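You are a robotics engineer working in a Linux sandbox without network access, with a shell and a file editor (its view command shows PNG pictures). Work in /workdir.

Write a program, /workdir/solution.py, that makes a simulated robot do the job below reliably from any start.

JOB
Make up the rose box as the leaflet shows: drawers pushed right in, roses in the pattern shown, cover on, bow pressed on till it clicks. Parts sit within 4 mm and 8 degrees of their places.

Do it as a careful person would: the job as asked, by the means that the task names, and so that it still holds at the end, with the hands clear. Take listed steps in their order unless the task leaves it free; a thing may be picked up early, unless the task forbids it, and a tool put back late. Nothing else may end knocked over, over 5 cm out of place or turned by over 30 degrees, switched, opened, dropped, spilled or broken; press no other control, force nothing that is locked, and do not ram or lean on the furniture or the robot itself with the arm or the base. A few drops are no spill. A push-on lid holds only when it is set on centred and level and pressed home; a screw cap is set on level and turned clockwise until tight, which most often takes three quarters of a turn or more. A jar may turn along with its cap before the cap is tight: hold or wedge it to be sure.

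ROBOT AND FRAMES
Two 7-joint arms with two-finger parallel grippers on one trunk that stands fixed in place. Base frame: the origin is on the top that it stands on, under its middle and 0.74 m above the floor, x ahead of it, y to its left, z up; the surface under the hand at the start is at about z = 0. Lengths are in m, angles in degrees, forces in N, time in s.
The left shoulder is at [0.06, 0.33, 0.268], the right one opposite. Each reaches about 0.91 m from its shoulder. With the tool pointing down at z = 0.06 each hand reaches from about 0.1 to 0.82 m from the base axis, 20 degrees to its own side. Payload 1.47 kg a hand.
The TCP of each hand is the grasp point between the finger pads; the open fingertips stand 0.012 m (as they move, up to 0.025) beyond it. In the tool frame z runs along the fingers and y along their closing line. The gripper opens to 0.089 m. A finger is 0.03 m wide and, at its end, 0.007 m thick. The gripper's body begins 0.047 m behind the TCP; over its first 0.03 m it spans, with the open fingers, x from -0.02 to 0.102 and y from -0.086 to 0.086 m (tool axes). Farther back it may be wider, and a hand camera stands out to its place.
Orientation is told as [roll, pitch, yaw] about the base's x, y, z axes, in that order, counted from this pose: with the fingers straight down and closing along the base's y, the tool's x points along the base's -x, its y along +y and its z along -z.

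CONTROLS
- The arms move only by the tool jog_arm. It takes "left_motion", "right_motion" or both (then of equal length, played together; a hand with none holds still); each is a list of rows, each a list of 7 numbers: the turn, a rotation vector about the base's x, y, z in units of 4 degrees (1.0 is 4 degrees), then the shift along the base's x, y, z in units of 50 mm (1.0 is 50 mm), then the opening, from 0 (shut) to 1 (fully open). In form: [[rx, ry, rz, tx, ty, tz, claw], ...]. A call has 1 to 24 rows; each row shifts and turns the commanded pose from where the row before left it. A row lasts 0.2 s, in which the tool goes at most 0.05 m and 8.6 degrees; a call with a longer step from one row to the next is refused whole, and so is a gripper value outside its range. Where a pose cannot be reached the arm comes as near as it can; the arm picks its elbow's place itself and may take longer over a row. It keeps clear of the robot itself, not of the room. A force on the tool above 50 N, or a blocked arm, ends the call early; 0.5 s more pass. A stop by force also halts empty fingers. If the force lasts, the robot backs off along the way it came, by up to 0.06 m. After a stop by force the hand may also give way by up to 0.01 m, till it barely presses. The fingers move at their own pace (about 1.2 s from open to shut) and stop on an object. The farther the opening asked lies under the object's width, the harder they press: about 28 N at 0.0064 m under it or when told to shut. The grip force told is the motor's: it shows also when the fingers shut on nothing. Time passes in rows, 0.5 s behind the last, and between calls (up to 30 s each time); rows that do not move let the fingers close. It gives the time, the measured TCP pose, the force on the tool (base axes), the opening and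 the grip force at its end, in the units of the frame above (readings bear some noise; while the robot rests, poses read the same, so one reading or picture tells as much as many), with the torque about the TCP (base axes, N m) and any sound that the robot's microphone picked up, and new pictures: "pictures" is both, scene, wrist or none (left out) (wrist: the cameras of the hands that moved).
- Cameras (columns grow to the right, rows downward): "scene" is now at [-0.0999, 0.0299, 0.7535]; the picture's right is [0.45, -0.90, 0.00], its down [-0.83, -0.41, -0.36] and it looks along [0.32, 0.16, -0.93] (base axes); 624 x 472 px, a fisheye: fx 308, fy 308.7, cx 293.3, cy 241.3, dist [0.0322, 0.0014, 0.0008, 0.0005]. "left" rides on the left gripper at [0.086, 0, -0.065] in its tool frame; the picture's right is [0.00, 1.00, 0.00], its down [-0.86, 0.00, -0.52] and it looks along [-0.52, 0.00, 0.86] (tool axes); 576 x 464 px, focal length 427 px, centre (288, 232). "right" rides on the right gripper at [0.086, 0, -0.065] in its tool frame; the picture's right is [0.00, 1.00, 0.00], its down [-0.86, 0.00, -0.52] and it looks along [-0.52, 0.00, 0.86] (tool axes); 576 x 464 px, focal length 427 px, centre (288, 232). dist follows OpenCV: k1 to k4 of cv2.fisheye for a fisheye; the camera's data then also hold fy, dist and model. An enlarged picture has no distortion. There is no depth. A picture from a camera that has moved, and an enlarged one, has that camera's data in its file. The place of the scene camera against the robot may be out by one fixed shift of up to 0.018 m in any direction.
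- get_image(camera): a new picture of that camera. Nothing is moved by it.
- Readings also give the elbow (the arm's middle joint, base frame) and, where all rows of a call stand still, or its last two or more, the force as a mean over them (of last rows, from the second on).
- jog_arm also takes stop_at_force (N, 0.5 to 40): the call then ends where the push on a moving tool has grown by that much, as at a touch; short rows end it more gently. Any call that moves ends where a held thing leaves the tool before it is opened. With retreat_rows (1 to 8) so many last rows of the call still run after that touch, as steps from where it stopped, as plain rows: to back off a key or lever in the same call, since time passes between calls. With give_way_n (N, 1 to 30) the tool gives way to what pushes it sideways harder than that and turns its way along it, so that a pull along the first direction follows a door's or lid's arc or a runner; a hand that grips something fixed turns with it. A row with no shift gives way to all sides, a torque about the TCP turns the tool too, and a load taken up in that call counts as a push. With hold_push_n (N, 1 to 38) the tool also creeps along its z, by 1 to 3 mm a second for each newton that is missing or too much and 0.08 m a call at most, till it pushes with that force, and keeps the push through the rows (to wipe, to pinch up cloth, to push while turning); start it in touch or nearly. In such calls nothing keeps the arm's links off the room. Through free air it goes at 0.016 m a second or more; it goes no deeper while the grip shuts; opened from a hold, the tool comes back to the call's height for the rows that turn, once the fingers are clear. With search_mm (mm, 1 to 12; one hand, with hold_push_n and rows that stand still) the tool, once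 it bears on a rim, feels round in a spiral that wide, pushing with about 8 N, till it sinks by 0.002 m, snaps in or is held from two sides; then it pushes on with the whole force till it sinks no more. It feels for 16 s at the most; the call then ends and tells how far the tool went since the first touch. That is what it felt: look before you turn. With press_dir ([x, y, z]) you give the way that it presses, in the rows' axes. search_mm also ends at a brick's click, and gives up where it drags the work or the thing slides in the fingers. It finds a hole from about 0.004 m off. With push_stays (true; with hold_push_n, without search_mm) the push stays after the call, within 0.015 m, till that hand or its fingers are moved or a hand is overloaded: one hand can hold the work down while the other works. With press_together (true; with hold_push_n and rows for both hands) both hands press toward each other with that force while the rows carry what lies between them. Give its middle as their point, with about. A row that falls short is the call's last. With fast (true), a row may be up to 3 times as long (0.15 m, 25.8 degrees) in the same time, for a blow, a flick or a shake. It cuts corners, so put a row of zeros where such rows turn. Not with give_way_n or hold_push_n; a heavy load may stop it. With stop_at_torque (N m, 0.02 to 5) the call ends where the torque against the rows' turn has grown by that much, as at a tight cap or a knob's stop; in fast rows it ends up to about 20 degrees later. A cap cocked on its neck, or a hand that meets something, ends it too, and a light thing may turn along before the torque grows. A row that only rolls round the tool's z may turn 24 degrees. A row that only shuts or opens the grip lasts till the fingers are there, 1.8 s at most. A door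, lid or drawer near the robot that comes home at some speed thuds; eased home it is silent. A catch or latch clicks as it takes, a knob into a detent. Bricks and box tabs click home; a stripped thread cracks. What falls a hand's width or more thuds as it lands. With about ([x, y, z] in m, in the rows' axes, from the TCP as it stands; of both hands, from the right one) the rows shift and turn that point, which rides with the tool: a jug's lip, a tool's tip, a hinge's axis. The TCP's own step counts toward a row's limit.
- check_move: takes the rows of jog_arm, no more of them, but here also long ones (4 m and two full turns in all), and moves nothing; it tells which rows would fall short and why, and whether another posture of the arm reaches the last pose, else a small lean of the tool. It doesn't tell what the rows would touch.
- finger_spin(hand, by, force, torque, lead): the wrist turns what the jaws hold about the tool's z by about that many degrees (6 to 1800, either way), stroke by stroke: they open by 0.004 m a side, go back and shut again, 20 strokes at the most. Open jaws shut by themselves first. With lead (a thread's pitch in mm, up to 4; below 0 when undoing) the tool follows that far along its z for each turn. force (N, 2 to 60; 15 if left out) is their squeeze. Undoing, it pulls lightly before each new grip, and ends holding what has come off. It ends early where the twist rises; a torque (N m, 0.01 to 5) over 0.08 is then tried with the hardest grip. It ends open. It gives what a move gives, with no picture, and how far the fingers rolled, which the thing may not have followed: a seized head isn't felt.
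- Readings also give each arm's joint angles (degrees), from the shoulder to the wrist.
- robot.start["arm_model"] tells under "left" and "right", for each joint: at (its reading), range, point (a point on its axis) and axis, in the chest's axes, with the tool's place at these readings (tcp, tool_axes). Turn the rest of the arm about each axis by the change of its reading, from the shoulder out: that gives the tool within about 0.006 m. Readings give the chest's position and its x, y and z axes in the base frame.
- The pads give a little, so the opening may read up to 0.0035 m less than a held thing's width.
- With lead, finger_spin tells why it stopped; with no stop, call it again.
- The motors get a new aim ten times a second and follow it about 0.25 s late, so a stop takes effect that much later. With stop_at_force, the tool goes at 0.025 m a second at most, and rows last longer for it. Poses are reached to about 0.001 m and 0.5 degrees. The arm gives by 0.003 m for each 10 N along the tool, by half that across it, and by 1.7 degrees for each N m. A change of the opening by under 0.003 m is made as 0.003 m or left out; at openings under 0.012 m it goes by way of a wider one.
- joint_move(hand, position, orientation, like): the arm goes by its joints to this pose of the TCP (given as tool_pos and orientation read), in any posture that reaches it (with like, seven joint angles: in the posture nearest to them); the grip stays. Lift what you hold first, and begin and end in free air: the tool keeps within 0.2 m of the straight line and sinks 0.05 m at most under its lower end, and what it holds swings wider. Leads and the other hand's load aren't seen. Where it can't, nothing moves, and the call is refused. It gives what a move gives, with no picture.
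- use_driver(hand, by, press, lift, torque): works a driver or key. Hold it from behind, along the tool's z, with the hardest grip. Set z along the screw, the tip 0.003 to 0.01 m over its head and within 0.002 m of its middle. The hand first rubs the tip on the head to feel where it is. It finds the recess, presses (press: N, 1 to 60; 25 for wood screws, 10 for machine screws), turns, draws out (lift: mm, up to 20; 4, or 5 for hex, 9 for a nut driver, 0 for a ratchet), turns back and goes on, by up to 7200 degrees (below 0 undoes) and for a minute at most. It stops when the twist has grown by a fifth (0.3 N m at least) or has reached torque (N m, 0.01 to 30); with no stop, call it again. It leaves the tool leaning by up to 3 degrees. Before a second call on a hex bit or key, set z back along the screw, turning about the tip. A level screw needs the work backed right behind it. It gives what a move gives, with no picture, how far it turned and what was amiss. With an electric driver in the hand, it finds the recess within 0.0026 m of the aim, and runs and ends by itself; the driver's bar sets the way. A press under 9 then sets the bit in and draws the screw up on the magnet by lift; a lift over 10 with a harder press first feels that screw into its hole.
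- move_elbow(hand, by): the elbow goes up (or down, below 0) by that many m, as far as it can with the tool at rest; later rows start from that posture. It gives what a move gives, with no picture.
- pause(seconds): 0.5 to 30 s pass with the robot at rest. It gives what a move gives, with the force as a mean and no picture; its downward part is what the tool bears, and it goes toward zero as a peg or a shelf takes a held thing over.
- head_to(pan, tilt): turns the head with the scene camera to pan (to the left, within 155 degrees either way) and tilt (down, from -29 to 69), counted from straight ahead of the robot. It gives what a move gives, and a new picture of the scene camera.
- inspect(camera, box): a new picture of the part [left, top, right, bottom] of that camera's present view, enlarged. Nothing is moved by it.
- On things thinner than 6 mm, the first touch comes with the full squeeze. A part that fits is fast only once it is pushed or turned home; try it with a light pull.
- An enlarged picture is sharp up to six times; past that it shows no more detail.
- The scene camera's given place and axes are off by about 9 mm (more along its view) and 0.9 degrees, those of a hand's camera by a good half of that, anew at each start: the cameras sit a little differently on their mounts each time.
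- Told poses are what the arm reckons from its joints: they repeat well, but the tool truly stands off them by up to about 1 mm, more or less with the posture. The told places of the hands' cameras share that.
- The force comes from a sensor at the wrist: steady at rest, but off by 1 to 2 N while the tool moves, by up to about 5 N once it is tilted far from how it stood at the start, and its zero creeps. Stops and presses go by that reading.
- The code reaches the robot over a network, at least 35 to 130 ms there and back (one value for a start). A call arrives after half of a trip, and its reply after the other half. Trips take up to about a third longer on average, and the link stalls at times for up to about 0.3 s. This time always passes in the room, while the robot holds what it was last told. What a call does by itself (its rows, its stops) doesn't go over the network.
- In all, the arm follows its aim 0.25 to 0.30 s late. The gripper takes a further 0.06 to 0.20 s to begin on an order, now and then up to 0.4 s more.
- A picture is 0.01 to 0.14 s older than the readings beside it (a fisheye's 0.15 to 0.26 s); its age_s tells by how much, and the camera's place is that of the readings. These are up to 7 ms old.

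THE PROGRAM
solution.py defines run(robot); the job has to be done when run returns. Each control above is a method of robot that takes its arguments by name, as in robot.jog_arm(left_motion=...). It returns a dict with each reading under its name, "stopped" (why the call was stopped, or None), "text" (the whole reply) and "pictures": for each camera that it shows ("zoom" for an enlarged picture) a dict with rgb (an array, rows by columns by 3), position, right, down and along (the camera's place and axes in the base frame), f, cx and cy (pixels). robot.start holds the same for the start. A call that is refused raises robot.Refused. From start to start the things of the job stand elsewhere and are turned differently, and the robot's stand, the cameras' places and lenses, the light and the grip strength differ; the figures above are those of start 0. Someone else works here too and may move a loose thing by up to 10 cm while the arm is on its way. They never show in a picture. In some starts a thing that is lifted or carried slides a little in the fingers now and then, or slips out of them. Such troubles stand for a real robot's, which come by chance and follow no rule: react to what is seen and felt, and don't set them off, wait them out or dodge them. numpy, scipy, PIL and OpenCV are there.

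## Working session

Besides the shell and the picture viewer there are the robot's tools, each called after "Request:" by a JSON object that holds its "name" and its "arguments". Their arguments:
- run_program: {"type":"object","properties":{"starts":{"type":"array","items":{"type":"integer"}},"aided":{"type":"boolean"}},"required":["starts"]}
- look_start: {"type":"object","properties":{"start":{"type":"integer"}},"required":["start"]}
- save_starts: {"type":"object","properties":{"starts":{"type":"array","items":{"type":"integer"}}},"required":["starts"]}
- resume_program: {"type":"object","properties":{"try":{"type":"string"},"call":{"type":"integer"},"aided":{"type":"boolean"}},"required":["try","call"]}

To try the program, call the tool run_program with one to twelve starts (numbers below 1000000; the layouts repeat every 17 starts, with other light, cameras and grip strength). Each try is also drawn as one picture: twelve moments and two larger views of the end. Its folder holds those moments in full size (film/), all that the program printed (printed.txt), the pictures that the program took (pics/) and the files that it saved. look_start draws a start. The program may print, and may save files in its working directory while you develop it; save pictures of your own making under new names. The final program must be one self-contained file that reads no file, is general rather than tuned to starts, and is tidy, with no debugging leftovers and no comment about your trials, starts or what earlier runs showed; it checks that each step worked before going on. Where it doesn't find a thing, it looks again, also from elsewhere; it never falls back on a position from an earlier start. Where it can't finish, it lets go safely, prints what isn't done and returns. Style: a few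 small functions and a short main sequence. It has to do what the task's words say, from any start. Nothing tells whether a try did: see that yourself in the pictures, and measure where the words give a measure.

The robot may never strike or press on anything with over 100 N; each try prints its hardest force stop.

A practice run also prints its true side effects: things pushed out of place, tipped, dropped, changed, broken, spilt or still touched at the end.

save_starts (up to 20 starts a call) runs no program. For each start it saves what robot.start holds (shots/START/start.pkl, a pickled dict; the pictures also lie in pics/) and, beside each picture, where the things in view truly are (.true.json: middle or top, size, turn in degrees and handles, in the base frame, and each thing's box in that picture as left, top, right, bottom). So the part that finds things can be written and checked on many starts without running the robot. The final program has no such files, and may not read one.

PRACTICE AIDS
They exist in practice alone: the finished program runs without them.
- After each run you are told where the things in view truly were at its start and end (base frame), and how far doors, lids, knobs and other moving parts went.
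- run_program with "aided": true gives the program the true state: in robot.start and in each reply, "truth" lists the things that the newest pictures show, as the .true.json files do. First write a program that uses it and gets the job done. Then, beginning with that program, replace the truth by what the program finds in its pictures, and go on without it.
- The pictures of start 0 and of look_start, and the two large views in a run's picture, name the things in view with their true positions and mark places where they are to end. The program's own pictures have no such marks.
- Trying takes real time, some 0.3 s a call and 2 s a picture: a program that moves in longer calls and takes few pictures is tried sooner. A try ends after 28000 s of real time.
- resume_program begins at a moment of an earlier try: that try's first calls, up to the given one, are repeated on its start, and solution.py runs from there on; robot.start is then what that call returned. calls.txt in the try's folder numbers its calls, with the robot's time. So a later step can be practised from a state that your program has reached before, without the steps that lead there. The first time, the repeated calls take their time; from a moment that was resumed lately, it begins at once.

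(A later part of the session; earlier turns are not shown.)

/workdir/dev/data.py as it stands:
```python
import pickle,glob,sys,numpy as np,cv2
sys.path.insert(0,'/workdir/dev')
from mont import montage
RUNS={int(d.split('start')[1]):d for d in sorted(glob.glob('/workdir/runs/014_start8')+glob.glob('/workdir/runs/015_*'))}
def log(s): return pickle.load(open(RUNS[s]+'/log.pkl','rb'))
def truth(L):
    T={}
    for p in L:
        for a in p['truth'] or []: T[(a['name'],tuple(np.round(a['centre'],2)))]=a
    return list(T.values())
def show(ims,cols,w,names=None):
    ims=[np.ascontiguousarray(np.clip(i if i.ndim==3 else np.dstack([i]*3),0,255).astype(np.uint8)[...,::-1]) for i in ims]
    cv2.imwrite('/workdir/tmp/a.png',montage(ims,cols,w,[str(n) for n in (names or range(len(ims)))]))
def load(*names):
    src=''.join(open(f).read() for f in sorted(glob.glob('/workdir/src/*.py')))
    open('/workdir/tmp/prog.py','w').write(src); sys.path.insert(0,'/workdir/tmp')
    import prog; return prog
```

Request:
{"name": "run_program", "arguments": {"starts": [217,218,219,220,223,224]}}

```text
start 217: the program ran to its end; ended at 656 s after 403 calls; force stops 0; side effects: none; picture: runs/058_start217/film.png
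truly, at the start (base frame, m): rose box middle [0.292, -0.07, 0.037], turned 84.0 degrees; soap drawer middle [0.462, -0.143, 0.015], turned -65.0 degrees; soap drawer middle [0.537, -0.325, 0.015], turned 35.0 degrees; soap rose middle [0.454, 0.233, 0.038], turned -82.0 degrees; soap rose middle [0.462, 0.176, 0.038], turned -82.0 degrees; soap rose middle [0.47, 0.118, 0.038], turned -82.0 degrees; soap rose middle [0.49, 0.311, 0.031], turned 92.0 degrees; soap rose middle [0.405, 0.168, 0.038], turned -82.0 degrees; soap rose middle [0.413, 0.11, 0.038], turned -82.0 degrees; soap rose middle [0.268, 0.31, 0.031], turned 153.0 degrees; soap rose middle [0.347, 0.16, 0.038], turned -82.0 degrees; soap rose middle [0.355, 0.102, 0.038], turned -82.0 degrees; soap rose middle [0.073, 0.118, 0.031], turned -159.0 degrees; soap rose middle [0.29, 0.151, 0.038], turned -82.0 degrees; soap rose middle [0.216, 0.1, 0.031], turned -88.0 degrees; clear cover middle [0.327, -0.311, 0.037], turned -6.0 degrees
truly, at the end (base frame, m): rose box middle [0.278, -0.063, 0.037], turned 85.0 degrees; soap rose middle [0.326, -0.093, 0.078], turned -72.0 degrees; soap rose middle [0.33, -0.043, 0.078], turned -100.0 degrees; soap rose middle [0.334, 0.007, 0.078], turned -115.0 degrees; soap rose middle [0.28, -0.039, 0.078], turned 115.0 degrees; soap rose middle [0.285, 0.011, 0.078], turned -87.0 degrees; soap rose middle [0.322, -0.142, 0.078], turned -86.0 degrees; soap rose middle [0.223, -0.134, 0.078], turned 153.0 degrees; soap rose middle [0.273, -0.138, 0.078], turned -87.0 degrees; soap rose middle [0.276, -0.089, 0.078], turned -40.0 degrees; soap rose middle [0.235, 0.015, 0.078], turned -103.0 degrees; soap rose middle [0.227, -0.084, 0.078], turned -55.0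 degrees; soap rose middle [0.231, -0.035, 0.078], turned -93.0 degrees; clear cover middle [0.278, -0.064, 0.103], turned -94.0 degrees; dotted bow middle [0.278, -0.064, 0.135], turned -25.0 degrees; tester bar middle [0.3, -0.715, 0.017], turned -90.0 degrees
The rose box is made up.

start 218: the program ran to its end; ended at 677 s after 426 calls; force stops 0; side effects: none; picture: runs/058_start218/film.png
truly, at the start (base frame, m): rose box middle [0.248, -0.077, 0.037], turned -98.0 degrees; soap drawer middle [0.414, -0.141, 0.015], turned 11.0 degrees; soap drawer middle [0.516, -0.28, 0.015], turned -176.0 degrees; soap rose middle [0.495, 0.214, 0.038], turned -90.0 degrees; soap rose middle [0.495, 0.156, 0.038], turned -90.0 degrees; soap rose middle [0.495, 0.098, 0.038], turned -90.0 degrees; soap rose middle [0.392, 0.296, 0.031], turned 30.0 degrees; soap rose middle [0.437, 0.156, 0.038], turned -90.0 degrees; soap rose middle [0.437, 0.098, 0.038], turned -90.0 degrees; soap rose middle [0.313, 0.329, 0.031], turned -42.0 degrees; soap rose middle [0.379, 0.156, 0.038], turned -90.0 degrees; soap rose middle [0.379, 0.098, 0.038], turned -90.0 degrees; soap rose middle [0.072, 0.231, 0.031], turned 94.0 degrees; soap rose middle [0.321, 0.156, 0.038], turned -90.0 degrees; soap rose middle [0.189, 0.145, 0.031], turned 116.0 degrees; clear cover middle [0.323, -0.317, 0.037], turned 1.0 degrees
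truly, at the end (base frame, m): rose box middle [0.255, -0.083, 0.037], turned -100.0 degrees; soap drawer middle [0.227, -0.028, 0.019], turned -100.0 degrees; soap drawer middle [0.209, -0.126, 0.019], turned -100.0 degrees; soap rose middle [0.21, -0.049, 0.078], turned -41.0 degrees; soap rose middle [0.201, -0.099, 0.078], turned -85.0 degrees; soap rose middle [0.193, -0.148, 0.078], turned -46.0 degrees; soap rose middle [0.291, -0.166, 0.078], turned 49.0 degrees; soap rose middle [0.242, -0.156, 0.078], turned -101.0 degrees; soap rose middle [0.219, -0.001, 0.078], turned -86.0 degrees; soap rose middle [0.25, -0.107, 0.078], turned 7.0 degrees; soap rose middle [0.269, -0.009, 0.078], turned -85.0 degrees; soap rose middle [0.26, -0.058, 0.078], turned -108.0 degrees; soap rose middle [0.317, -0.018, 0.078], turned 173.0 degrees; soap rose middle [0.308, -0.068, 0.078], turned -85.0 degrees; soap rose middle [0.3, -0.117, 0.078], turned 112.0 degrees; clear cover middle [0.256, -0.083, 0.103], turned 80.0 degrees
The rose box is made up.

start 219: the program ran to its end; ended at 2563 s after 1382 calls; force stops 0; side effects: none; picture: runs/058_start219/film.png
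truly, at the start (base frame, m): rose box middle [0.326, 0.238, 0.037], turned -88.0 degrees; soap drawer middle [0.484, 0.134, 0.015], turned -8.0 degrees; soap drawer middle [0.459, -0.021, 0.015], turned -165.0 degrees; soap rose middle [0.52, 0.575, 0.031], turned -14.0 degrees; soap rose middle [0.452, 0.448, 0.038], turned -91.0 degrees; soap rose middle [0.451, 0.39, 0.038], turned -91.0 degrees; soap rose middle [0.395, 0.507, 0.038], turned -91.0 degrees; soap rose middle [0.394, 0.449, 0.038], turned -91.0 degrees; soap rose middle [0.393, 0.391, 0.038], turned -91.0 degrees; soap rose middle [0.375, 0.581, 0.031], turned 94.0 degrees; soap rose middle [0.337, 0.45, 0.038], turned -91.0 degrees; soap rose middle [0.336, 0.392, 0.038], turned -91.0 degrees; soap rose middle [0.279, 0.451, 0.038], turned -91.0 degrees; clear cover middle [0.216, 0.008, 0.037], turned -8.0 degrees; dotted bow middle [0.482, 0.301, 0.015], turned -85.0 degrees; rose carrier middle [0.366, 0.45, 0.017], turned -91.0 degrees
truly, at the end (base frame, m): rose box middle [0.32, 0.242, 0.037], turned -87.0 degrees; soap drawer middle [0.28, 0.29, 0.019], turned -87.0 degrees; soap drawer middle [0.286, 0.19, 0.019], turned -87.0 degrees; soap rose middle [0.321, 0.217, 0.078], turned 23.0 degrees; soap rose middle [0.271, 0.214, 0.078], turned -123.0 degrees; soap rose middle [0.266, 0.314, 0.078], turned 57.0 degrees; soap rose middle [0.374, 0.17, 0.078], turned -108.0 degrees; soap rose middle [0.316, 0.317, 0.078], turned -126.0 degrees; soap rose middle [0.274, 0.165, 0.078], turned -98.0 degrees; soap rose middle [0.366, 0.319, 0.078], turned 83.0 degrees; soap rose middle [0.368, 0.269, 0.078], turned -98.0 degrees; soap rose middle [0.319, 0.267, 0.078], turned -79.0 degrees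; soap rose middle [0.268, 0.264, 0.078], turned -9.0 degrees; soap rose middle [0.324, 0.167, 0.078], turned -96.0 degrees; soap rose middle [0.371, 0.22, 0.078], turned 33.0 degrees; clear cover middle [0.321, 0.242, 0.103], turned -87.0 degrees
Looking again: there is no way to a drawer.
Looking again: the fingers missed a red rose.
Looking again: the fingers missed a red rose.
Looking again: the fingers met something above a white rose.
Looking again: a white rose is not where it was.
Looking again: the fingers met something above a white rose.
Looking again: a rose does not stand in its hole.
Looking again: the fingers met something above a purple rose.
Looking again: the fingers met something above a purple rose.
Looking again: the fingers met something above a purple rose.
Looking again: the fingers met something above a purple rose.
Looking again: the fingers met something above a purple rose.
Looking again: the fingers met something above a purple rose.
Looking again: the fingers met something above a purple rose.
Looking again: a rose does not go into its hole.
Looking again: the left arm was held up.
Looking again: a rose does not stand in its hole.
Looking again: the fingers met something above a red rose.
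Looking again: the fingers met something above a red rose.
Looking again: the fingers met something above a red rose.
Looking again: the fingers met something above a red rose.
Looking again: the fingers met something above a red rose.
Looking again: a rose does not go into its hole.
The rose box is made up.

start 220: the program ran to its end; ended at 693 s after 407 calls; force stops 0; side effects: none; picture: runs/058_start220/film.png
truly, at the start (base frame, m): rose box middle [0.328, -0.081, 0.037], turned -88.0 degrees; soap drawer middle [0.478, -0.109, 0.015], turned -176.0 degrees; soap drawer middle [0.517, -0.306, 0.015], turned 160.0 degrees; soap rose middle [0.515, 0.19, 0.031], turned 135.0 degrees; soap rose middle [0.428, 0.151, 0.038], turned -89.0 degrees; soap rose middle [0.429, 0.093, 0.038], turned -89.0 degrees; soap rose middle [0.526, 0.293, 0.031], turned -172.0 degrees; soap rose middle [0.37, 0.149, 0.038], turned -89.0 degrees; soap rose middle [0.371, 0.091, 0.038], turned -89.0 degrees; soap rose middle [0.395, 0.314, 0.031], turned 29.0 degrees; soap rose middle [0.312, 0.148, 0.038], turned -89.0 degrees; soap rose middle [0.313, 0.09, 0.038], turned -89.0 degrees; soap rose middle [0.135, 0.189, 0.031], turned 131.0 degrees; soap rose middle [0.254, 0.147, 0.038], turned -89.0 degrees; soap rose middle [0.214, 0.069, 0.031], turned -4.0 degrees; clear cover middle [0.311, -0.314, 0.037], turned 0.0 degrees
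truly, at the end (base frame, m): rose box middle [0.335, -0.08, 0.037], turned -86.0 degrees; soap drawer middle [0.295, -0.032, 0.019], turned -86.0 degrees; soap drawer middle [0.302, -0.131, 0.019], turned -86.0 degrees; soap rose middle [0.284, -0.058, 0.078], turned 65.0 degrees; soap rose middle [0.288, -0.108, 0.078], turned -70.0 degrees; soap rose middle [0.291, -0.157, 0.078], turned -101.0 degrees; soap rose middle [0.338, -0.105, 0.078], turned 138.0 degrees; soap rose middle [0.33, -0.005, 0.078], turned -86.0 degrees; soap rose middle [0.281, -0.009, 0.078], turned -85.0 degrees; soap rose middle [0.391, -0.151, 0.078], turned 33.0 degrees; soap rose middle [0.383, -0.051, 0.078], turned -117.0 degrees; soap rose middle [0.334, -0.055, 0.078], turned -71.0 degrees; soap rose middle [0.38, -0.002, 0.078], turned 136.0 degrees; soap rose middle [0.341, -0.154, 0.078], turned -94.0 degrees; soap rose middle [0.387, -0.101, 0.078], turned 0.0 degrees; clear cover middle [0.336, -0.08, 0.103], turned -86.0 degrees
The rose box is made up.

start 223: the program ran to its end; ended at 741 s after 445 calls; force stops 0; side effects: none; picture: runs/058_start223/film.png
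truly, at the start (base frame, m): rose box middle [0.311, -0.097, 0.037], turned -89.0 degrees; soap drawer middle [0.493, -0.175, 0.015], turned -180.0 degrees; soap drawer middle [0.528, -0.34, 0.015], turned -178.0 degrees; soap rose middle [0.467, 0.242, 0.031], turned -55.0 degrees; soap rose middle [0.351, 0.111, 0.038], turned -99.0 degrees; soap rose middle [0.342, 0.054, 0.038], turned -99.0 degrees; soap rose middle [0.302, 0.177, 0.038], turned -99.0 degrees; soap rose middle [0.293, 0.12, 0.038], turned -99.0 degrees; soap rose middle [0.285, 0.062, 0.038], turned -99.0 degrees; soap rose middle [0.379, 0.269, 0.031], turned 111.0 degrees; soap rose middle [0.236, 0.128, 0.038], turned -99.0 degrees; soap rose middle [0.227, 0.071, 0.038], turned -99.0 degrees; soap rose middle [0.187, 0.194, 0.038], turned -99.0 degrees; soap rose middle [0.179, 0.137, 0.038], turned -99.0 degrees; soap rose middle [0.17, 0.08, 0.038], turned -99.0 degrees; clear cover middle [0.329, -0.316, 0.037], turned 2.0 degrees
truly, at the end (base frame, m): rose box middle [0.32, -0.099, 0.037], turned -90.0 degrees; soap drawer middle [0.283, -0.048, 0.019], turned -90.0 degrees; soap drawer middle [0.283, -0.148, 0.019], turned -90.0 degrees; soap rose middle [0.271, -0.074, 0.078], turned 163.0 degrees; soap rose middle [0.371, -0.073, 0.078], turned -130.0 degrees; soap rose middle [0.371, -0.123, 0.078], turned -103.0 degrees; soap rose middle [0.371, -0.173, 0.078], turned -97.0 degrees; soap rose middle [0.32, -0.024, 0.078], turned -86.0 degrees; soap rose middle [0.321, -0.073, 0.078], turned -44.0 degrees; soap rose middle [0.37, -0.023, 0.078], turned 109.0 degrees; soap rose middle [0.321, -0.174, 0.078], turned -82.0 degrees; soap rose middle [0.271, -0.024, 0.078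], turned -98.0 degrees; soap rose middle [0.321, -0.123, 0.078], turned -131.0 degrees; soap rose middle [0.271, -0.123, 0.078], turned -126.0 degrees; soap rose middle [0.271, -0.174, 0.078], turned -129.0 degrees; clear cover middle [0.32, -0.098, 0.103], turned 90.0 degrees
Looking again: a red rose is not where it was.
The rose box is made up.

start 224: the program ran to its end; ended at 751 s after 466 calls; force stops 0; side effects: none; picture: runs/058_start224/film.png
truly, at the start (base frame, m): rose box middle [0.303, -0.075, 0.037], turned -92.0 degrees; soap drawer middle [0.474, -0.119, 0.015], turned -167.0 degrees; soap drawer middle [0.52, -0.313, 0.015], turned 142.0 degrees; soap rose middle [0.507, 0.294, 0.031], turned -5.0 degrees; soap rose middle [0.422, 0.153, 0.038], turned -90.0 degrees; soap rose middle [0.422, 0.095, 0.038], turned -90.0 degrees; soap rose middle [0.421, 0.27, 0.031], turned 2.0 degrees; soap rose middle [0.364, 0.153, 0.038], turned -90.0 degrees; soap rose middle [0.364, 0.095, 0.038], turned -90.0 degrees; soap rose middle [0.306, 0.211, 0.038], turned -90.0 degrees; soap rose middle [0.306, 0.153, 0.038], turned -90.0 degrees; soap rose middle [0.306, 0.095, 0.038], turned -90.0 degrees; soap rose middle [0.333, 0.283, 0.031], turned 3.0 degrees; soap rose middle [0.135, 0.096, 0.031], turned 43.0 degrees; soap rose middle [0.248, 0.095, 0.038], turned -90.0 degrees; clear cover middle [0.338, -0.306, 0.037], turned -1.0 degrees
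truly, at the end (base frame, m): rose box middle [0.316, -0.079, 0.037], turned -92.0 degrees; soap drawer middle [0.281, -0.028, 0.019], turned -92.0 degrees; soap drawer middle [0.277, -0.128, 0.019], turned -92.0 degrees; soap rose middle [0.363, -0.156, 0.078], turned -9.0 degrees; soap rose middle [0.265, -0.103, 0.078], turned -77.0 degrees; soap rose middle [0.263, -0.152, 0.078], turned -107.0 degrees; soap rose middle [0.369, -0.006, 0.078], turned -15.0 degrees; soap rose middle [0.313, -0.154, 0.078], turned -107.0 degrees; soap rose middle [0.317, -0.054, 0.078], turned -88.0 degrees; soap rose middle [0.315, -0.104, 0.078], turned -107.0 degrees; soap rose middle [0.319, -0.005, 0.078], turned -92.0 degrees; soap rose middle [0.365, -0.106, 0.078], turned -104.0 degrees; soap rose middle [0.267, -0.053, 0.078], turned -139.0 degrees; soap rose middle [0.367, -0.056, 0.078], turned 41.0 degrees; soap rose middle [0.269, -0.003, 0.078], turned -137.0 degrees; clear cover middle [0.317, -0.08, 0.103], turned 88.0 degrees
Looking again: a red rose is not where it was.
Looking again: the left hand has lost hold of the red rose.
The rose box is made up.
```

```bash
cd /workdir && sed -n 1,110p solution.py && echo ... && tail -75 solution.py
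```

```text
"""Make up the rose box: drawers in, roses in the leaflet's pattern, cover on, bow clicked on.

Lengths are in metres and angles in degrees. A thing's yaw turns its own axes about the base's z;
the box has its long side along its own x and its drawer slots toward its own -y.
"""
from collections import Counter
from contextlib import contextmanager
from copy import copy
from dataclasses import dataclass, field, replace
from functools import lru_cache
from heapq import heappop, heappush
from itertools import islice, product

import cv2
import numpy as np
from scipy import ndimage, optimize
from scipy.spatial.transform import Rotation

# The leaflet's pattern from above, back row first, with the drawers toward the viewer.
PATTERN = [["red", "white", "purple", "red"],
           ["white", "purple", "red", "white"],
           ["purple", "red", "white", "purple"]]

# The parts.
BOX_HALF, FOAM_HALF, RIM_Z, FOAM_Z = np.array([0.106, 0.081]), np.array([0.102, 0.077]), 0.066, 0.074
HOLES = np.array([[x, y, FOAM_Z] for y in (0.05, 0, -0.05) for x in (-0.075, -0.025, 0.025, 0.075)])
SLOTS_X, SLOT_Z = (-0.05, 0.05), 0.003
DRAWER_HALF, DRAWER_Z, KNOB = np.array([0.028, 0.05]), 0.029, 0.013
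HEAD_RADIUS, HEAD_TO_TOP, HEAD_TO_TIP = 0.02, 0.0165, 0.046
COVER_Z, PEG_Z, BOW_RADIUS = 0.0535, 0.074, 0.036
RACK_HALF, RACK_Z, STEM = np.array([0.08, 0.109]), 0.034, 0.027

# The sixteen seats in the box: what goes there, and where in the box's axes. The roses' are numbered as the holes.
SEATS = [(colour, hole + [0, 0, HEAD_TO_TIP - STEM]) for colour, hole in zip(sum(PATTERN, []), HOLES)]
SEATS += [("drawer", (x, DRAWER_HALF[1] - BOX_HALF[1], SLOT_Z)) for x in SLOTS_X]
SEATS += [("cover", (0, 0, RIM_Z)), ("bow", (0, 0, RIM_Z + COVER_Z))]
COVER, BOW = 14, 15
STAGES = {"drawers": (12, 13), "back row": range(4), "middle row": range(4, 8), "front row": range(8, 12),
          "cover": (COVER,), "bow": (BOW,)}

# The robot.
SHOULDER = {"left": np.array([0.06, 0.33, 0.268]), "right": np.array([0.06, -0.33, 0.268])}
JOINT_SIGN = {"left": np.array([-1, 1, -1, 1, -1, 1, -1]), "right": np.ones(7)}
JOINT_RANGE = np.array([[-135, -75, -105, 3, -110, -45, -170], [135, 112, 105, 177, 110, 165, 170]])  # as used
UPPER_ARM, FOREARM = np.array([0.0525, 0, 0.293]), np.array([-0.0775, 0, 0.3425])
WRIST = np.array([-0.076, 0, 0.2468])
CAMERA_PLACE, CAMERA_TILT = np.array([0.086, 0, -0.065]), 31.0
FULL_GAP, FINGER_HALF = 0.0888, 0.015
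LEAST_ROOM = 0.485  # that the shoulders need to each side; no wall stands nearer
WORST_COST = 9.0  # moves that cost more are not made
UP = np.array([0, 0, 1.0])
MIDDLE = np.array([0.33, 0.18, 0])  # of the part of the table that is searched


class Trouble(Exception):
    """A step did not work out."""


# ---------------------------------------------------------------- geometry

def norm(v):
    return np.linalg.norm(v, axis=-1)


def unit(v):
    return v / np.maximum(norm(v), 1e-12)[..., None]


def wrap(angle, period=360):
    return (angle + period / 2) % period - period / 2


def heading(v):
    return np.degrees(np.arctan2(v[1], v[0]))


def at_height(point, z):
    return np.array([point[0], point[1], z])


def turn(axes, *angles):
    """Rotation matrices from Euler angles, each a number or an array."""
    angles = np.stack(np.broadcast_arrays(*angles), -1)
    matrices = Rotation.from_euler(axes, angles.reshape(-1, len(axes)), degrees=True).as_matrix()
    return matrices.reshape(angles.shape[:-1] + (3, 3))


def turning(direction, other):
    """The least turn that takes one direction to another."""
    return Rotation.align_vectors(other, direction)[0].as_matrix()


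def tool_axes(yaw, lean=0.0):
    """Fingers down, camera opposite to yaw; a positive lean moves the hand's body toward yaw."""
    return turn("ZY", yaw, lean) @ np.diag([-1.0, 1, -1])


def lattice(half, step):
    """Points that fill a rectangle round the origin, its edges included."""
    xs, ys = (np.linspace(-h, h, int(np.ceil(2 * h / step)) + 1) for h in half)
    return np.array([[x, y, 0] for x in xs for y in ys])


def forward(side, joints):
    """Elbow, wrist, TCP and tool axes for rows of joint angles."""
    q = np.atleast_2d(joints) * JOINT_SIGN[side]
    upper = turn("ZYZ", *q[:, :3].T)
    fore = upper @ turn("Y", q[:, 3])
    last = fore @ turn("ZY", *q[:, 4:6].T)
    elbow = SHOULDER[side] + upper @ UPPER_ARM
...


def complete(bench, seats):
    """Fills the seats of one stage."""
    for _ in range(2 * len(bench.table.box.open_seats(seats)) + 4):
        for seat in list(bench.table.box.ajar):
            push_drawer(bench.table, bench.free_arms, seat)
        empty = bench.table.box.open_seats(seats)
        if not empty:
            return
        holding = [arm for arm in bench.arms if arm.held]
        if not any(fit(arm, empty) for arm in holding):
            for arm in holding:
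                if seats_for(arm.held, empty) or not bench.table.reserved:
                    unload(arm)
            fetch(bench, empty)
    raise Trouble("a part does not go to its seat")


def assemble(bench):
    if not bench.free_arms:
        unload(min(bench.arms, key=lambda arm: (arm.held.kind == "cover", arm.held.is_rose)))
    survey(bench)
    if lanes(bench.table.box):
        make_room(bench)
    complete(bench, STAGES["drawers"])
    restore_room(bench)
    for seats in STAGES.values():
        complete(bench, seats)


def back_off(bench):
    for arm in bench.arms:
        arm.rise(0.2)
        if not arm.held:
            arm.set_gap(FULL_GAP)


def empty_hands(bench):
    back_off(bench)
    for arm in bench.arms:
        if arm.held:
            unload(arm)


def let_go(bench):
    """Lowers what the hands hold till it touches something, and lets go of it there."""
    for arm in bench.arms:
        if arm.held:
            arm.feel(at_height(arm.pos, 0.02))
            arm.release(GRIPS[arm.held.kind].wide)


def leave(bench):
    """Puts down what the hands still hold, and takes them out of the way."""
    for step in (empty_hands, empty_hands, let_go, back_off, Bench.rest):
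        try:
            step(bench)
        except Exception as trouble:
            print(f"While leaving: {trouble}.")


def run(robot):
    bench, setbacks = Bench(robot), Counter()
    while len(bench.filled) < len(SEATS) and setbacks[len(bench.filled)] < 12:
        try:
            back_off(bench)
            assemble(bench)
        except Exception as trouble:  # whatever it was, the hands still have to be made safe
            print(f"Looking again: {trouble}.")
            setbacks[len(bench.filled)] += 1
            bench.table.failed += [bench.table.move] if bench.table.move else []
    leave(bench)
    undone = [name for name, seats in STAGES.items() if not bench.filled.issuperset(seats)]
    print(f"Not done: {', '.join(undone)}." if undone else "The rose box is made up.")
```

```bash
cd /workdir/dev && python3 endchk.py 058 217:0.278,-0.063,85 218:0.255,-0.083,-100 219:0.32,0.242,-87 220:0.335,-0.08,-86 223:0.32,-0.099,-90 224:0.316,-0.079,-92; ls ../runs/058_start219; ls ../runs/058_start219/pics | wc -l; wc -l ../src/*.py; cat lg.sh; cat mv.py; cat st.py
```

```text
calls.txt
film
film.png
pics
printed.txt
solution.py
912
    56 ../src/00_head.py
   166 ../src/10_geometry.py
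   145 ../src/15_camera.py
   354 ../src/16_things.py
   115 ../src/17_table.py
   379 ../src/20_arm.py
   253 ../src/30_survey.py
   299 ../src/40_handling.py
   265 ../src/50_fitting.py
   168 ../src/60_room.py
   119 ../src/90_main.py
  2319 total
#!/bin/bash
# lg.sh RUN from to [pattern to drop]
awk -F'[][ ]' -v a=${2:-0} -v b=${3:-99999} '$2>=a && $2<=b' /workdir/runs/$1*/log.txt | grep -v "${4:-REFUSED\|drawers at\|restore_room\| tip \| depth \| nest }" | cut -c1-175
from st import *
def moves(run):
    f=open(glob.glob(f'/workdir/runs/{run}*')[0]+'/moves.pkl','rb'); out=[]
    try:
        while 1: out.append(pickle.load(f))
    except EOFError: return out
if __name__=='__main__':
    for m in moves(sys.argv[1]):
        if int(sys.argv[2])<=m['n']<=int(sys.argv[3]):
            r=m['r']; s=m['side']; print(m['n'],m['name'][:3],s[0],np.round(r[s+'_tool_pos'],3),np.round(r[s+'_joint angles']).astype(int),'elb',np.round(r[s+'_elbow'],2),*(('like',np.round(m['k']['like']).astype(int)) if 'like' in m['k'] else (np.round(r[s+'_ft_force'],1),r[s+'_finger_gap'])),'STOP' if r['stopped'] else '')
import sys,pickle,json,glob,numpy as np,cv2
sys.path.insert(0,'/workdir/dev')
from data import load,show
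P=load()
P._say=print; P._fmt=lambda l:[t.kind for t in l]; P._err=lambda t:t.kind
def state(f):
    b=pickle.load(open(f,'rb'))
    for k,v in dict(struck=[],move=None,failed=[],box_place=b.__dict__.get("box_place")).items(): b.table.__dict__.setdefault(k,v)
    t=b.table
    for a in b.arms: a.__dict__.setdefault('clicked',False)
    while len(t.walls)<3: t.walls.append(P.wall(((1,0,0),(0,1,0),(0,-1,0))[len(t.walls)],2))
    if t.grid.shape[0]>200:
        for k in('grid','known','clutter','to_clutter','to_unknown'): setattr(t,k,getattr(t,k)[72:258].copy())
        t.eye=np.array([-0.1,0.03,0.75])
    for t in b.table.things+b.table.reserved+[a.held for a in b.arms if a.held]: t.__dict__.setdefault('ajar',{})
    return b
def plot(b,extra=(),scale=1):
    t=b.table; g=t.grid
    im=np.full(g.shape,255,np.uint8); im[~t.known]=(190,190,190); im[t.clutter]=(0,0,0)
    col={'box':(0,150,0),'drawer':(255,0,255),'cover':(0,150,255),'bow':(220,200,0),'rack':(140,80,0),'red':(255,0,0),'white':(100,200,200),'purple':(120,0,200),'leaflet':(255,150,150),'lane':(0,255,0)}
    for w in t.walls+P.STAND: im[w.distance(g+[0,0,0.02])<0]=(120,120,120)
    for th in list(t.things)+list(extra):
        for z in (0.01,0.05,0.1)[:3 if th.kind=='leaflet' else 2]:
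            im[P.clearance(np.insert(g+[0,0,z],3,0.003,-1),th.solids())<0]=col[th.kind]
    return im[3:168][::-1,::-1]
def pic(path):
    d=json.load(open(path[:-4]+'.json')); d['rgb']=cv2.imread(path)[...,::-1].copy(); return d
import re
def rundir(run): return glob.glob(f'/workdir/runs/{run}*')[0]
def official(run,n):
    """number in calls.txt of harness call n"""
    return n-sum(int(m.group(1))<=n for m in re.finditer(r'\[(\d+) \d+s\] REFUSED',open(rundir(run)+'/log.txt').read()))
def pictures(run):
    """{harness call: file}"""
    d=rundir(run); log=open(d+'/log.txt').read()
    ref={int(m.group(1)) for m in re.finditer(r'\[(\d+) \d+s\] REFUSED',log)}
    fs=[f for f in sorted(glob.glob(d+'/pics/*.png'),key=lambda f:int(f.split('/')[-1].split('_')[0])) if not f.split('/')[-1].startswith('000')]
    if glob.glob(d+'/shots.txt'): return dict(zip(map(int,open(d+'/shots.txt').read().split()),fs[-len(open(d+'/shots.txt').read().split()):]))
    out={}; n=0
    for l in open(d+'/calls.txt').read().strip().split('\n'):
        n+=1
        while n in ref: n+=1
        if l.split()[-1] in('get_image','inspect','head_to'): out[n]=fs[len(out)]
    return out
def last_state(run,n):
    fs=[f for f in glob.glob(rundir(run)+'/state_*.pkl') if int(f.split('state_')[1].split('_')[0])<=n]
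    return state(max(fs,key=lambda f:(int(f.split('state_')[1].split('_')[0]),'fetch' in f,'surveyed' in f)))
def moves(run):
    f=open(rundir(run)+'/moves.pkl','rb'); out=[]
    try:
        while 1: out.append(pickle.load(f))
    except EOFError: return out
def view_at(run,n):
    """bench state and masked view of the newest picture at harness call n"""
    ps=pictures(run); k=max(k for k in ps if k<=n); b=last_state(run,k)
    for m in moves(run):
        if m['n']<=k: b.arms[0].readings.update(m['r'])
    arm=[a for a in b.arms if a.side in ps[k]][0]; v=P.View(arm.camera,pic(ps[k])); P.hide_robot(v,b.arms); return b,arm,v
def overlay(v,things,im=None):
    im=v.picture['rgb'].copy() if im is None else im
    for t in things:
        for ch,pts in t.parts(): cv2.polylines(im,[v.outline(pts)],True,(0,255,0),1)
    return im
if __name__=='__main__':
    bs=[state(f) for f in sys.argv[1:]]
    show([plot(b) for b in bs],min(len(bs),2),600,[f.split('/')[1] for f in sys.argv[1:]])
```

View /workdir/tmp/a.png

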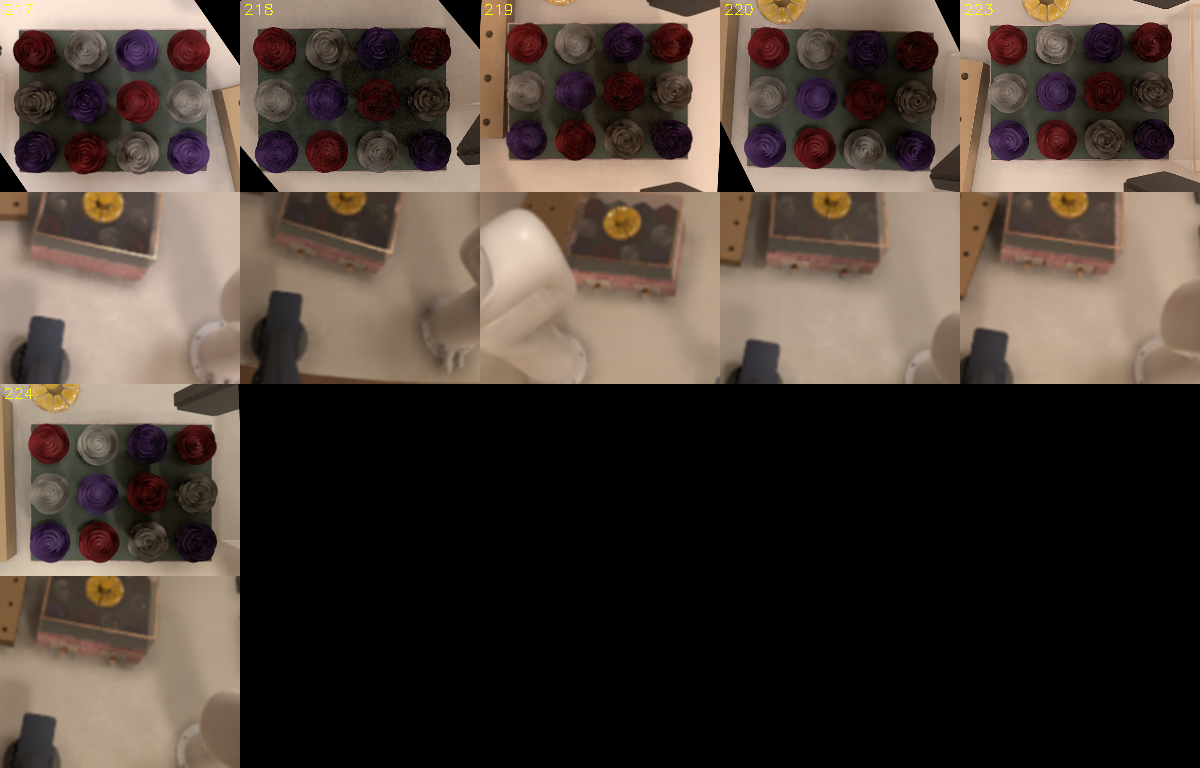

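View /workdir/runs/058_start219/film.png

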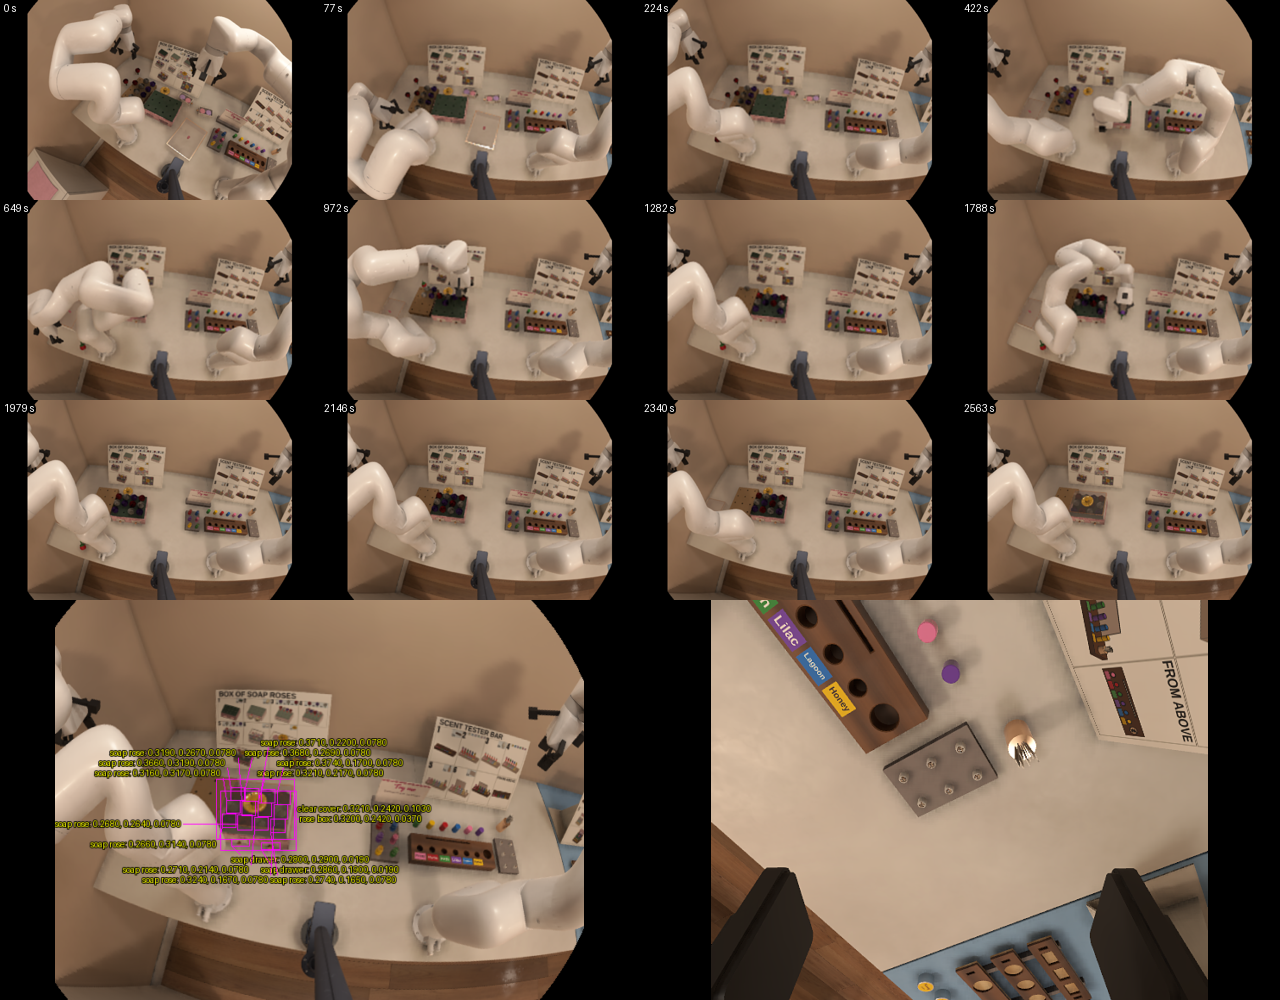

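```bash
cd /workdir && cat src/40_handling.py
```

```text
# ---------------------------------------------------------------- taking and putting down

@dataclass
class Grip:
    """How things of a kind are held."""
    point: tuple  # between the fingers' ends, in the thing's axes
    depth: float  # of that point beyond the TCP
    wide: float  # the gap that clears the thing
    tight: float  # the gap that is asked for to hold it
    width: tuple  # least and most of the gap that holds it
    lift: float  # the height that frees it from where it stands
    spins: range  # turns about its own z that leave it the same


GRIPS = {
    "drawer": Grip((0, -0.033, 0.017), 0.016, 0.071, 0.0495, (0.0525, 0.06), 0.05, range(1)),
    "cover": Grip((0, 0, 0.064), 0.018, 0.04, 0.004, (0.008, 0.018), 0.07, range(0, 360, 180)),
    "bow": Grip((0, 0, 0.019), 0.018, 0.045, 0.008, (0.013, 0.032), 0.04, range(0, 360, 30)),
    **dict.fromkeys(COLOURS, Grip((0, 0, 0), 0.02, 0.05, 0.0266, (0.0288, 0.039), 0.055, range(0, 360, 15))),
}


def open_gap(thing):
    """The gap that clears a thing; on the box, the fingers have to pass between the roses."""
    return 0.042 if thing.is_rose and thing.pos[2] > FOAM_Z else GRIPS[thing.kind].wide


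def seats_for(thing, seats):
    return [seat for seat in seats if SEATS[seat][0] == thing.kind]


def lean(axes):
    return np.degrees(np.arccos(np.clip(-axes[2, 2], -1, 1)))


def grip_pose(thing, axes):
    grip = GRIPS[thing.kind]
    return thing.place(grip.point) - grip.depth * axes[:, 2], axes


def holds(thing):
    """The ways in which a thing can lie in the hand, each with a cost; the cheapest first."""
    if thing.is_rose:
        nods = range(-60, 61, 15) if thing.tilt < 10 else range(-170, 171, 10)
        angles = [(0.02 * abs(nod) + 0.6 * (nod > 0), 0, nod) for nod in nods]
    else:
        yaws = {"drawer": (90, -90), "cover": range(0, 180, 36), "bow": [0]}[thing.kind]
        nods = (0, 12, -12, 24, -24) if thing.kind == "drawer" else (0, 14, -14)
        angles = [(0.06 * abs(nod), yaw, nod) for nod, yaw in product(nods, yaws)]
    model = Thing(thing.kind, np.zeros(3))
    return [(cost, model.seen_from(*grip_pose(model, tool_axes(yaw, nod)))) for cost, yaw, nod in sorted(angles)]


def tool_pose(held, goal):
    """Where the tool is when what it holds is at a goal."""
    axes = goal.axes @ held.axes.T
    return goal.pos - axes @ held.pos, axes


def tool_poses(held, goal, slope=0.2):
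    """The same for each spin that leaves the thing as it is, as far as the fingers point down and close about level."""
    poses = (tool_pose(held, replace(goal, axes=goal.axes @ turn("Z", spin))) for spin in GRIPS[goal.kind].spins)
    return [(pos, axes) for pos, axes in poses if lean(axes) < 68 and abs(axes[2, 1]) < slope]


def looking_down(axes):
    """Tool axes to look with before a grip: its own, or more upright ones if the camera would look along the table."""
    if axes[2, 0] > -0.1:
        return [axes]
    return [tool_axes(heading(-axes[:, 0]), nod) for nod in ((0,) if axes[2, 0] > -0.45 else (0, -18))]


def take_moves(arm, held, thing):
    grip, moves = GRIPS[thing.kind], []
    target, distance = {"cover": (thing.pos + 0.05 * UP, 0.3), "drawer": (thing.pos + 0.02 * UP, 0.22)}.get(
        thing.kind, (thing.place(grip.point), 0.2))
    skews = (0, 12, -12, 24, -24) if 45 < thing.tilt < 145 else [0]  # a lying rose turns as the fingers shut
    for (_, square_axes), skew in product(tool_poses(held, thing, 0.2 + 0.32 * (thing.tilt > 45)), skews):
        pos, axes = grip_pose(thing, turn("Z", skew) @ square_axes)
        cost = 0.06 * abs(skew) + 0.03 * max(lean(axes) - 45, 0) + 4 * abs(axes[2, 1])
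        for rank, sighting in enumerate(looking_down(axes)):
            poses = [aimed(sighting, target, distance), (pos + 0.04 * UP, axes), (pos, axes)]
            moves.append(Move(arm, poses, cost + 0.5 * rank, open_gap(thing), lift=grip.lift + 0.04))
    return moves


def can_take(arms, thing, ignore):
    return any(best_move(take_moves(arm, held, thing), ignore) for (_, held), arm in product(holds(thing), arms))


def put_moves(arm, held, goal):
    grip = GRIPS[goal.kind]
    return [Move(arm, [(pos + height * UP, axes) for height in (grip.lift + 0.04, 0.012, 0)], 0, grip.wide, held)
            for pos, axes in tool_poses(held, goal)]


@dataclass
class Plan:
    """An arm takes a thing so that it lies in the hand in a way that suits a goal."""
    cost: float
    arm: Arm
    thing: Thing
    held: Thing
    goal: object


def can_carry(taking, putting):
    """Whether the arm has a way from the end of one move to the start of the next, with the other arm at its rest."""
    arm, other, (pos, axes) = copy(taking.arm), copy(taking.arm.other), taking.poses[-1]
    lifted = inverse(arm.side, pos + taking.lift * UP, axes)
    arm.other, arm.held = other, putting.held
    arm.readings = other.readings = {**arm.readings, other.side + "_joint angles": other.rest_joints,
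                                     arm.side + "_joint angles": lifted[norm(lifted - taking.postures[0]).argmin()]}
    return bool(arm.route(putting.postures, []))


def plans(arms, thing, goals, moves_to, ignore=()):
    """Plans to take a thing to one of the goals, where moves_to(arm, held, goal) are the moves that put it there."""
    ignore = [thing, *ignore]
    for (cost, held), arm in product(holds(thing), sorted(arms, key=lambda arm: norm(thing.pos - SHOULDER[arm.side]))):
        suits = any(moves_to(arm, held, goal) for goal in goals)
        taking = suits and best_move(take_moves(arm, held, thing), ignore)
        for goal in goals if taking else ():
            putting = best_move(moves_to(arm, held, goal), ignore)
            if putting and (thing.kind != "cover" or can_carry(taking, putting)):
                yield Plan(cost + taking.cost + putting.cost, arm, thing, held, goal)


def good_plan(options, enough=2.2):
    """The first of the plans that is cheap enough, a bar that drops with each one; else the cheapest, or None."""
    best = None
    for count, option in enumerate(options):
        best = option if best is None or option.cost < best.cost else best
        if best.cost < enough + 0.3 * count:
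            break
    return best


def hover(plan):
    """Brings the open fingers just above a thing, looking twice on the way; gives the thing as it is seen."""
    arm, thing, table = plan.arm, plan.thing, plan.arm.table
    move = begin(take_moves(arm, plan.held, thing), [thing])
    if not move:
        raise Trouble(f"there is no way to a {NAMES[thing.kind]}")
    arm.set_gap(FULL_GAP)
    seen = sight(table, [arm.view()], thing)
    if seen and seen.kind == thing.kind and norm((seen.pos - thing.pos)[:2]) < 0.015:
        swivel = wrap(seen.yaw - thing.yaw, 180) * (thing.kind == "drawer" or 10 < thing.tilt < 150)
        pos, axes = grip_pose(seen, turn("Z", swivel) @ move.poses[-1][1])
        hand = placed(hand_balls(FULL_GAP), pos + 0.04 * UP, axes)
        if clearance(hand, STAND).min() < 0.03 or clearance(hand, table.solids([thing])).min() < 0.012:
            arm.set_gap(move.gap)
        arm.go(pos + 0.04 * UP, axes)
        if axes[2, 0] < -0.3:  # from here the camera looks along the table
            return table.update(thing, seen)
        close = search([arm.view()], [replace(seen, kind="peg") if seen.kind == "cover" else seen], 0.02, 0.0012)[0]
        _say('hover', _err(seen), (close.pos - seen.pos).round(4), round(close.score, 2))
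        if close.score > 0.2 and norm(close.pos - seen.pos) < 0.008:
            return table.update(thing, seen.moved((close.pos - seen.pos) / 2))
    raise Trouble(f"a {NAMES[thing.kind]} is not where it was")


def take(plan):
    """Takes a thing and lifts it; tells if it did, as the thing may turn out to lie otherwise."""
    arm, grip, thing = plan.arm, GRIPS[plan.thing.kind], hover(plan)
    pos, axes = grip_pose(thing, arm.axes)
    if thing.axes[:, 2] @ plan.thing.axes[:, 2] < 0.9:
        arm.go(arm.pos + 0.05 * UP)
        return False
    arm.set_gap(open_gap(thing))
    if arm.feel(pos, axes, force=4, expected=0.004) and 0.004 < arm.pos[2] - pos[2] < 0.008:  # a finger grazes it
        arm.feel(pos, axes, force=8)
    if arm.pos[2] > pos[2] + 0.004:
        raise Trouble(f"the fingers met something above a {NAMES[thing.kind]}")
    if not grip.width[0] < arm.set_gap(grip.tight) < grip.width[1]:
        arm.set_gap(open_gap(thing))
        raise Trouble(f"the fingers missed a {NAMES[thing.kind]}")
    arm.table.things.remove(thing)
    axes = arm.axes.T @ thing.axes
    axes = plan.held.axes if thing.kind == "drawer" else turning(axes[:, 2], axes[:, 2] * [1, 0, 1]) @ axes
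    point = (thing.place(grip.point) - arm.pos) @ arm.axes * [1, 0, 1]
    arm.held = replace(thing, pos=point - axes @ grip.point, axes=axes)
    arm.go(arm.pos + grip.lift * UP, step=0.012)
    arm.go(arm.pos + 0.04 * UP)
    return True


def put_down(arm, goal):
    """Sets what the hand holds on the table; tells if the arm found a way there, and the place free."""
    move = begin(put_moves(arm, arm.held, goal))
    if not move:
        return False
    pos, axes = move.poses[-1]
    if arm.feel(pos - 0.004 * UP, axes) and arm.pos[2] > pos[2] + 0.015:
        arm.table.reserved.append(goal)
        arm.go(*move.poses[0])
        return False
    arm.release(GRIPS[goal.kind].wide)
    arm.table.things.append(goal)
    arm.go(arm.pos + 0.09 * UP, step=0.015)
    return True


def tipped(rose, tilt):
    return [Thing(rose.kind, 0.02 * UP, turn("ZY", way, tilt)) for way in range(0, 360, 45)]


def resting_poses(thing):
    """How a thing can rest on the table, at the origin. A rose lies."""
    if thing.is_rose:
        return tipped(thing, 100 if thing.tilt > 120 else 80)
    yaws = {"drawer": range(0, 360, 45), "cover": (0, 45, 90, 135, thing.yaw), "bow": [0]}[thing.kind]
    return [Thing(thing.kind, np.zeros(3)).turned(yaw) for yaw in yaws]


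def spots(table, thing, models, near):
    """Poses for a thing on bare table, well apart from each other; roomy ones near a point and in easy reach first."""
    places = lattice((0.25, 0.6), 0.02) + [0.36, 0.05, 0]
    options = []
    for model in models:
        room = table.free_room(placed(model.balls(), places, np.eye(3)), [thing], 0.015)
        costs = 4 * norm(places - near) + 8 * (abs(places[:, 0] - 0.375) - 0.125).clip(0)
        costs += 20 * (0.08 - room).clip(0) + 25 * (0.03 - room).clip(0) + 3 * (room < 0.008)
        options += [(cost, model.moved(place)) for cost, place in zip(costs[room > 0.003], places[room > 0.003])]
    given = []
    for _, spot in sorted(options, key=lambda option: option[0]):
        if all(norm(spot.pos - other.pos) > 0.07 or abs(spot.axes - other.axes).max() > 0.9 for other in given):
            given.append(spot)
            yield spot


def relays(bench, thing, onward):
    """Plans that take a thing to bare spots; with onward, their costs include taking it from there to its seat."""
    table, arms = bench.table, bench.free_arms
    seats = seats_for(thing, table.box.open_seats(range(len(SEATS))))[:1]
    for spot in islice(spots(table, thing, resting_poses(thing), at_height(thing.pos + table.box.pos, 0) / 2), 24):
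        plan = good_plan(plans(arms, thing, [spot], put_moves))
        rest = plan and onward and good_plan(plans(arms, spot, seats, seat_moves, [thing]), 4)
        if rest or plan and not onward:
            yield replace(plan, cost=plan.cost + (rest.cost if rest else 0))


def set_aside(bench, thing, onward=True, worst=np.inf):
    """Moves a thing to a bare spot; tells if there was a way to, at less than a cost."""
    plan = can_take(bench.free_arms, thing, [thing]) and good_plan(relays(bench, thing, onward), 7 if onward else 4)
    if not plan or plan.cost > worst:
        return False
    _say('set aside', _err(thing), plan.arm.side, plan.goal.pos.round(2), round(plan.cost, 1), round(lean(plan.held.axes * -1)))
    if take(plan) and not put_down(plan.arm, plan.goal):
        unload(plan.arm)
    return True


def unload(arm):
    """Puts what the hand holds on a bare spot; a rose is set on its rim or stood up only if it can't be laid down."""
    thing, near = arm.load, at_height(arm.table.box.pos, 0)
    choices = [resting_poses(thing)]
    if thing.is_rose:
        choices = [tipped(thing, tilt) for tilt in (80, 100, 115, 140)] + [[Thing(thing.kind, HEAD_TO_TIP * UP)]]
    for models in choices:
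        models = [model for model in models if tool_poses(arm.held, model)]
        if any(put_down(arm, spot) for spot in islice(spots(arm.table, thing, models, near), 60)):
            return
    raise Trouble(f"there is no room to put the {NAMES[thing.kind]} down")


def nudge_moves(table, arms, thing, shift):
    """Moves that bring shut fingers down beside a thing and push it along."""
    way, balls = unit(shift), thing.balls()
    behind = ((balls[:, :3] - thing.pos) @ way - balls[:, 3]).min()
    start = at_height(thing.pos, table.floor(thing.pos) + 0.012) + (behind - 0.024) * way
    for arm, yaw, nod in product(arms, range(0, 360, 90), (0, 15, -15, 30, -30)):
        axes = tool_axes(heading(way) + yaw, nod)
        tips = (start + 0.1 * UP, start, start + shift + 0.012 * way)
        yield Move(arm, [(tip - 0.022 * axes[:, 2], axes) for tip in tips], 0.02 * abs(nod) + 0.5 * (yaw % 180 == 0), 0)


def nudge(table, arms, thing):
    """Pushes a thing that can't be taken toward where it can."""
    def cost(shift):
        return 8 * norm(shift) + 40 * max(0.05 - table.free_room(thing.moved(shift).balls(), [thing]), 0)

    ways = [turn("Z", thing.yaw + angle)[:, 0] for angle in range(0, 360, 90 if thing.kind == "drawer" else 30)]
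    shifts = sorted((length * way for way, length in product(ways, (0.04, 0.08, 0.12))), key=cost)
    shifts = (shift for shift in shifts if table.can_slide(thing, shift))
    shifts = list(islice((shift for shift in shifts if best_move(nudge_moves(table, arms, thing, shift), [thing])), 6))
    if not shifts:
        raise Trouble(f"a {NAMES[thing.kind]} is out of reach")
    shift = next((shift for shift in shifts if can_take(arms, thing.moved(shift), [thing])), shifts[0])
    _say('nudge', _err(thing), shift.round(3), len(shifts))
    move = begin(nudge_moves(table, arms, thing, shift), [thing])
    if move:
        arm, (start, axes), (end, _) = move.arm, *move.poses[1:]
        arm.set_gap(0)
        if not arm.feel(start, axes):
            arm.feel(end, axes, force=6)
            table.update(thing, thing.moved(shift))
```

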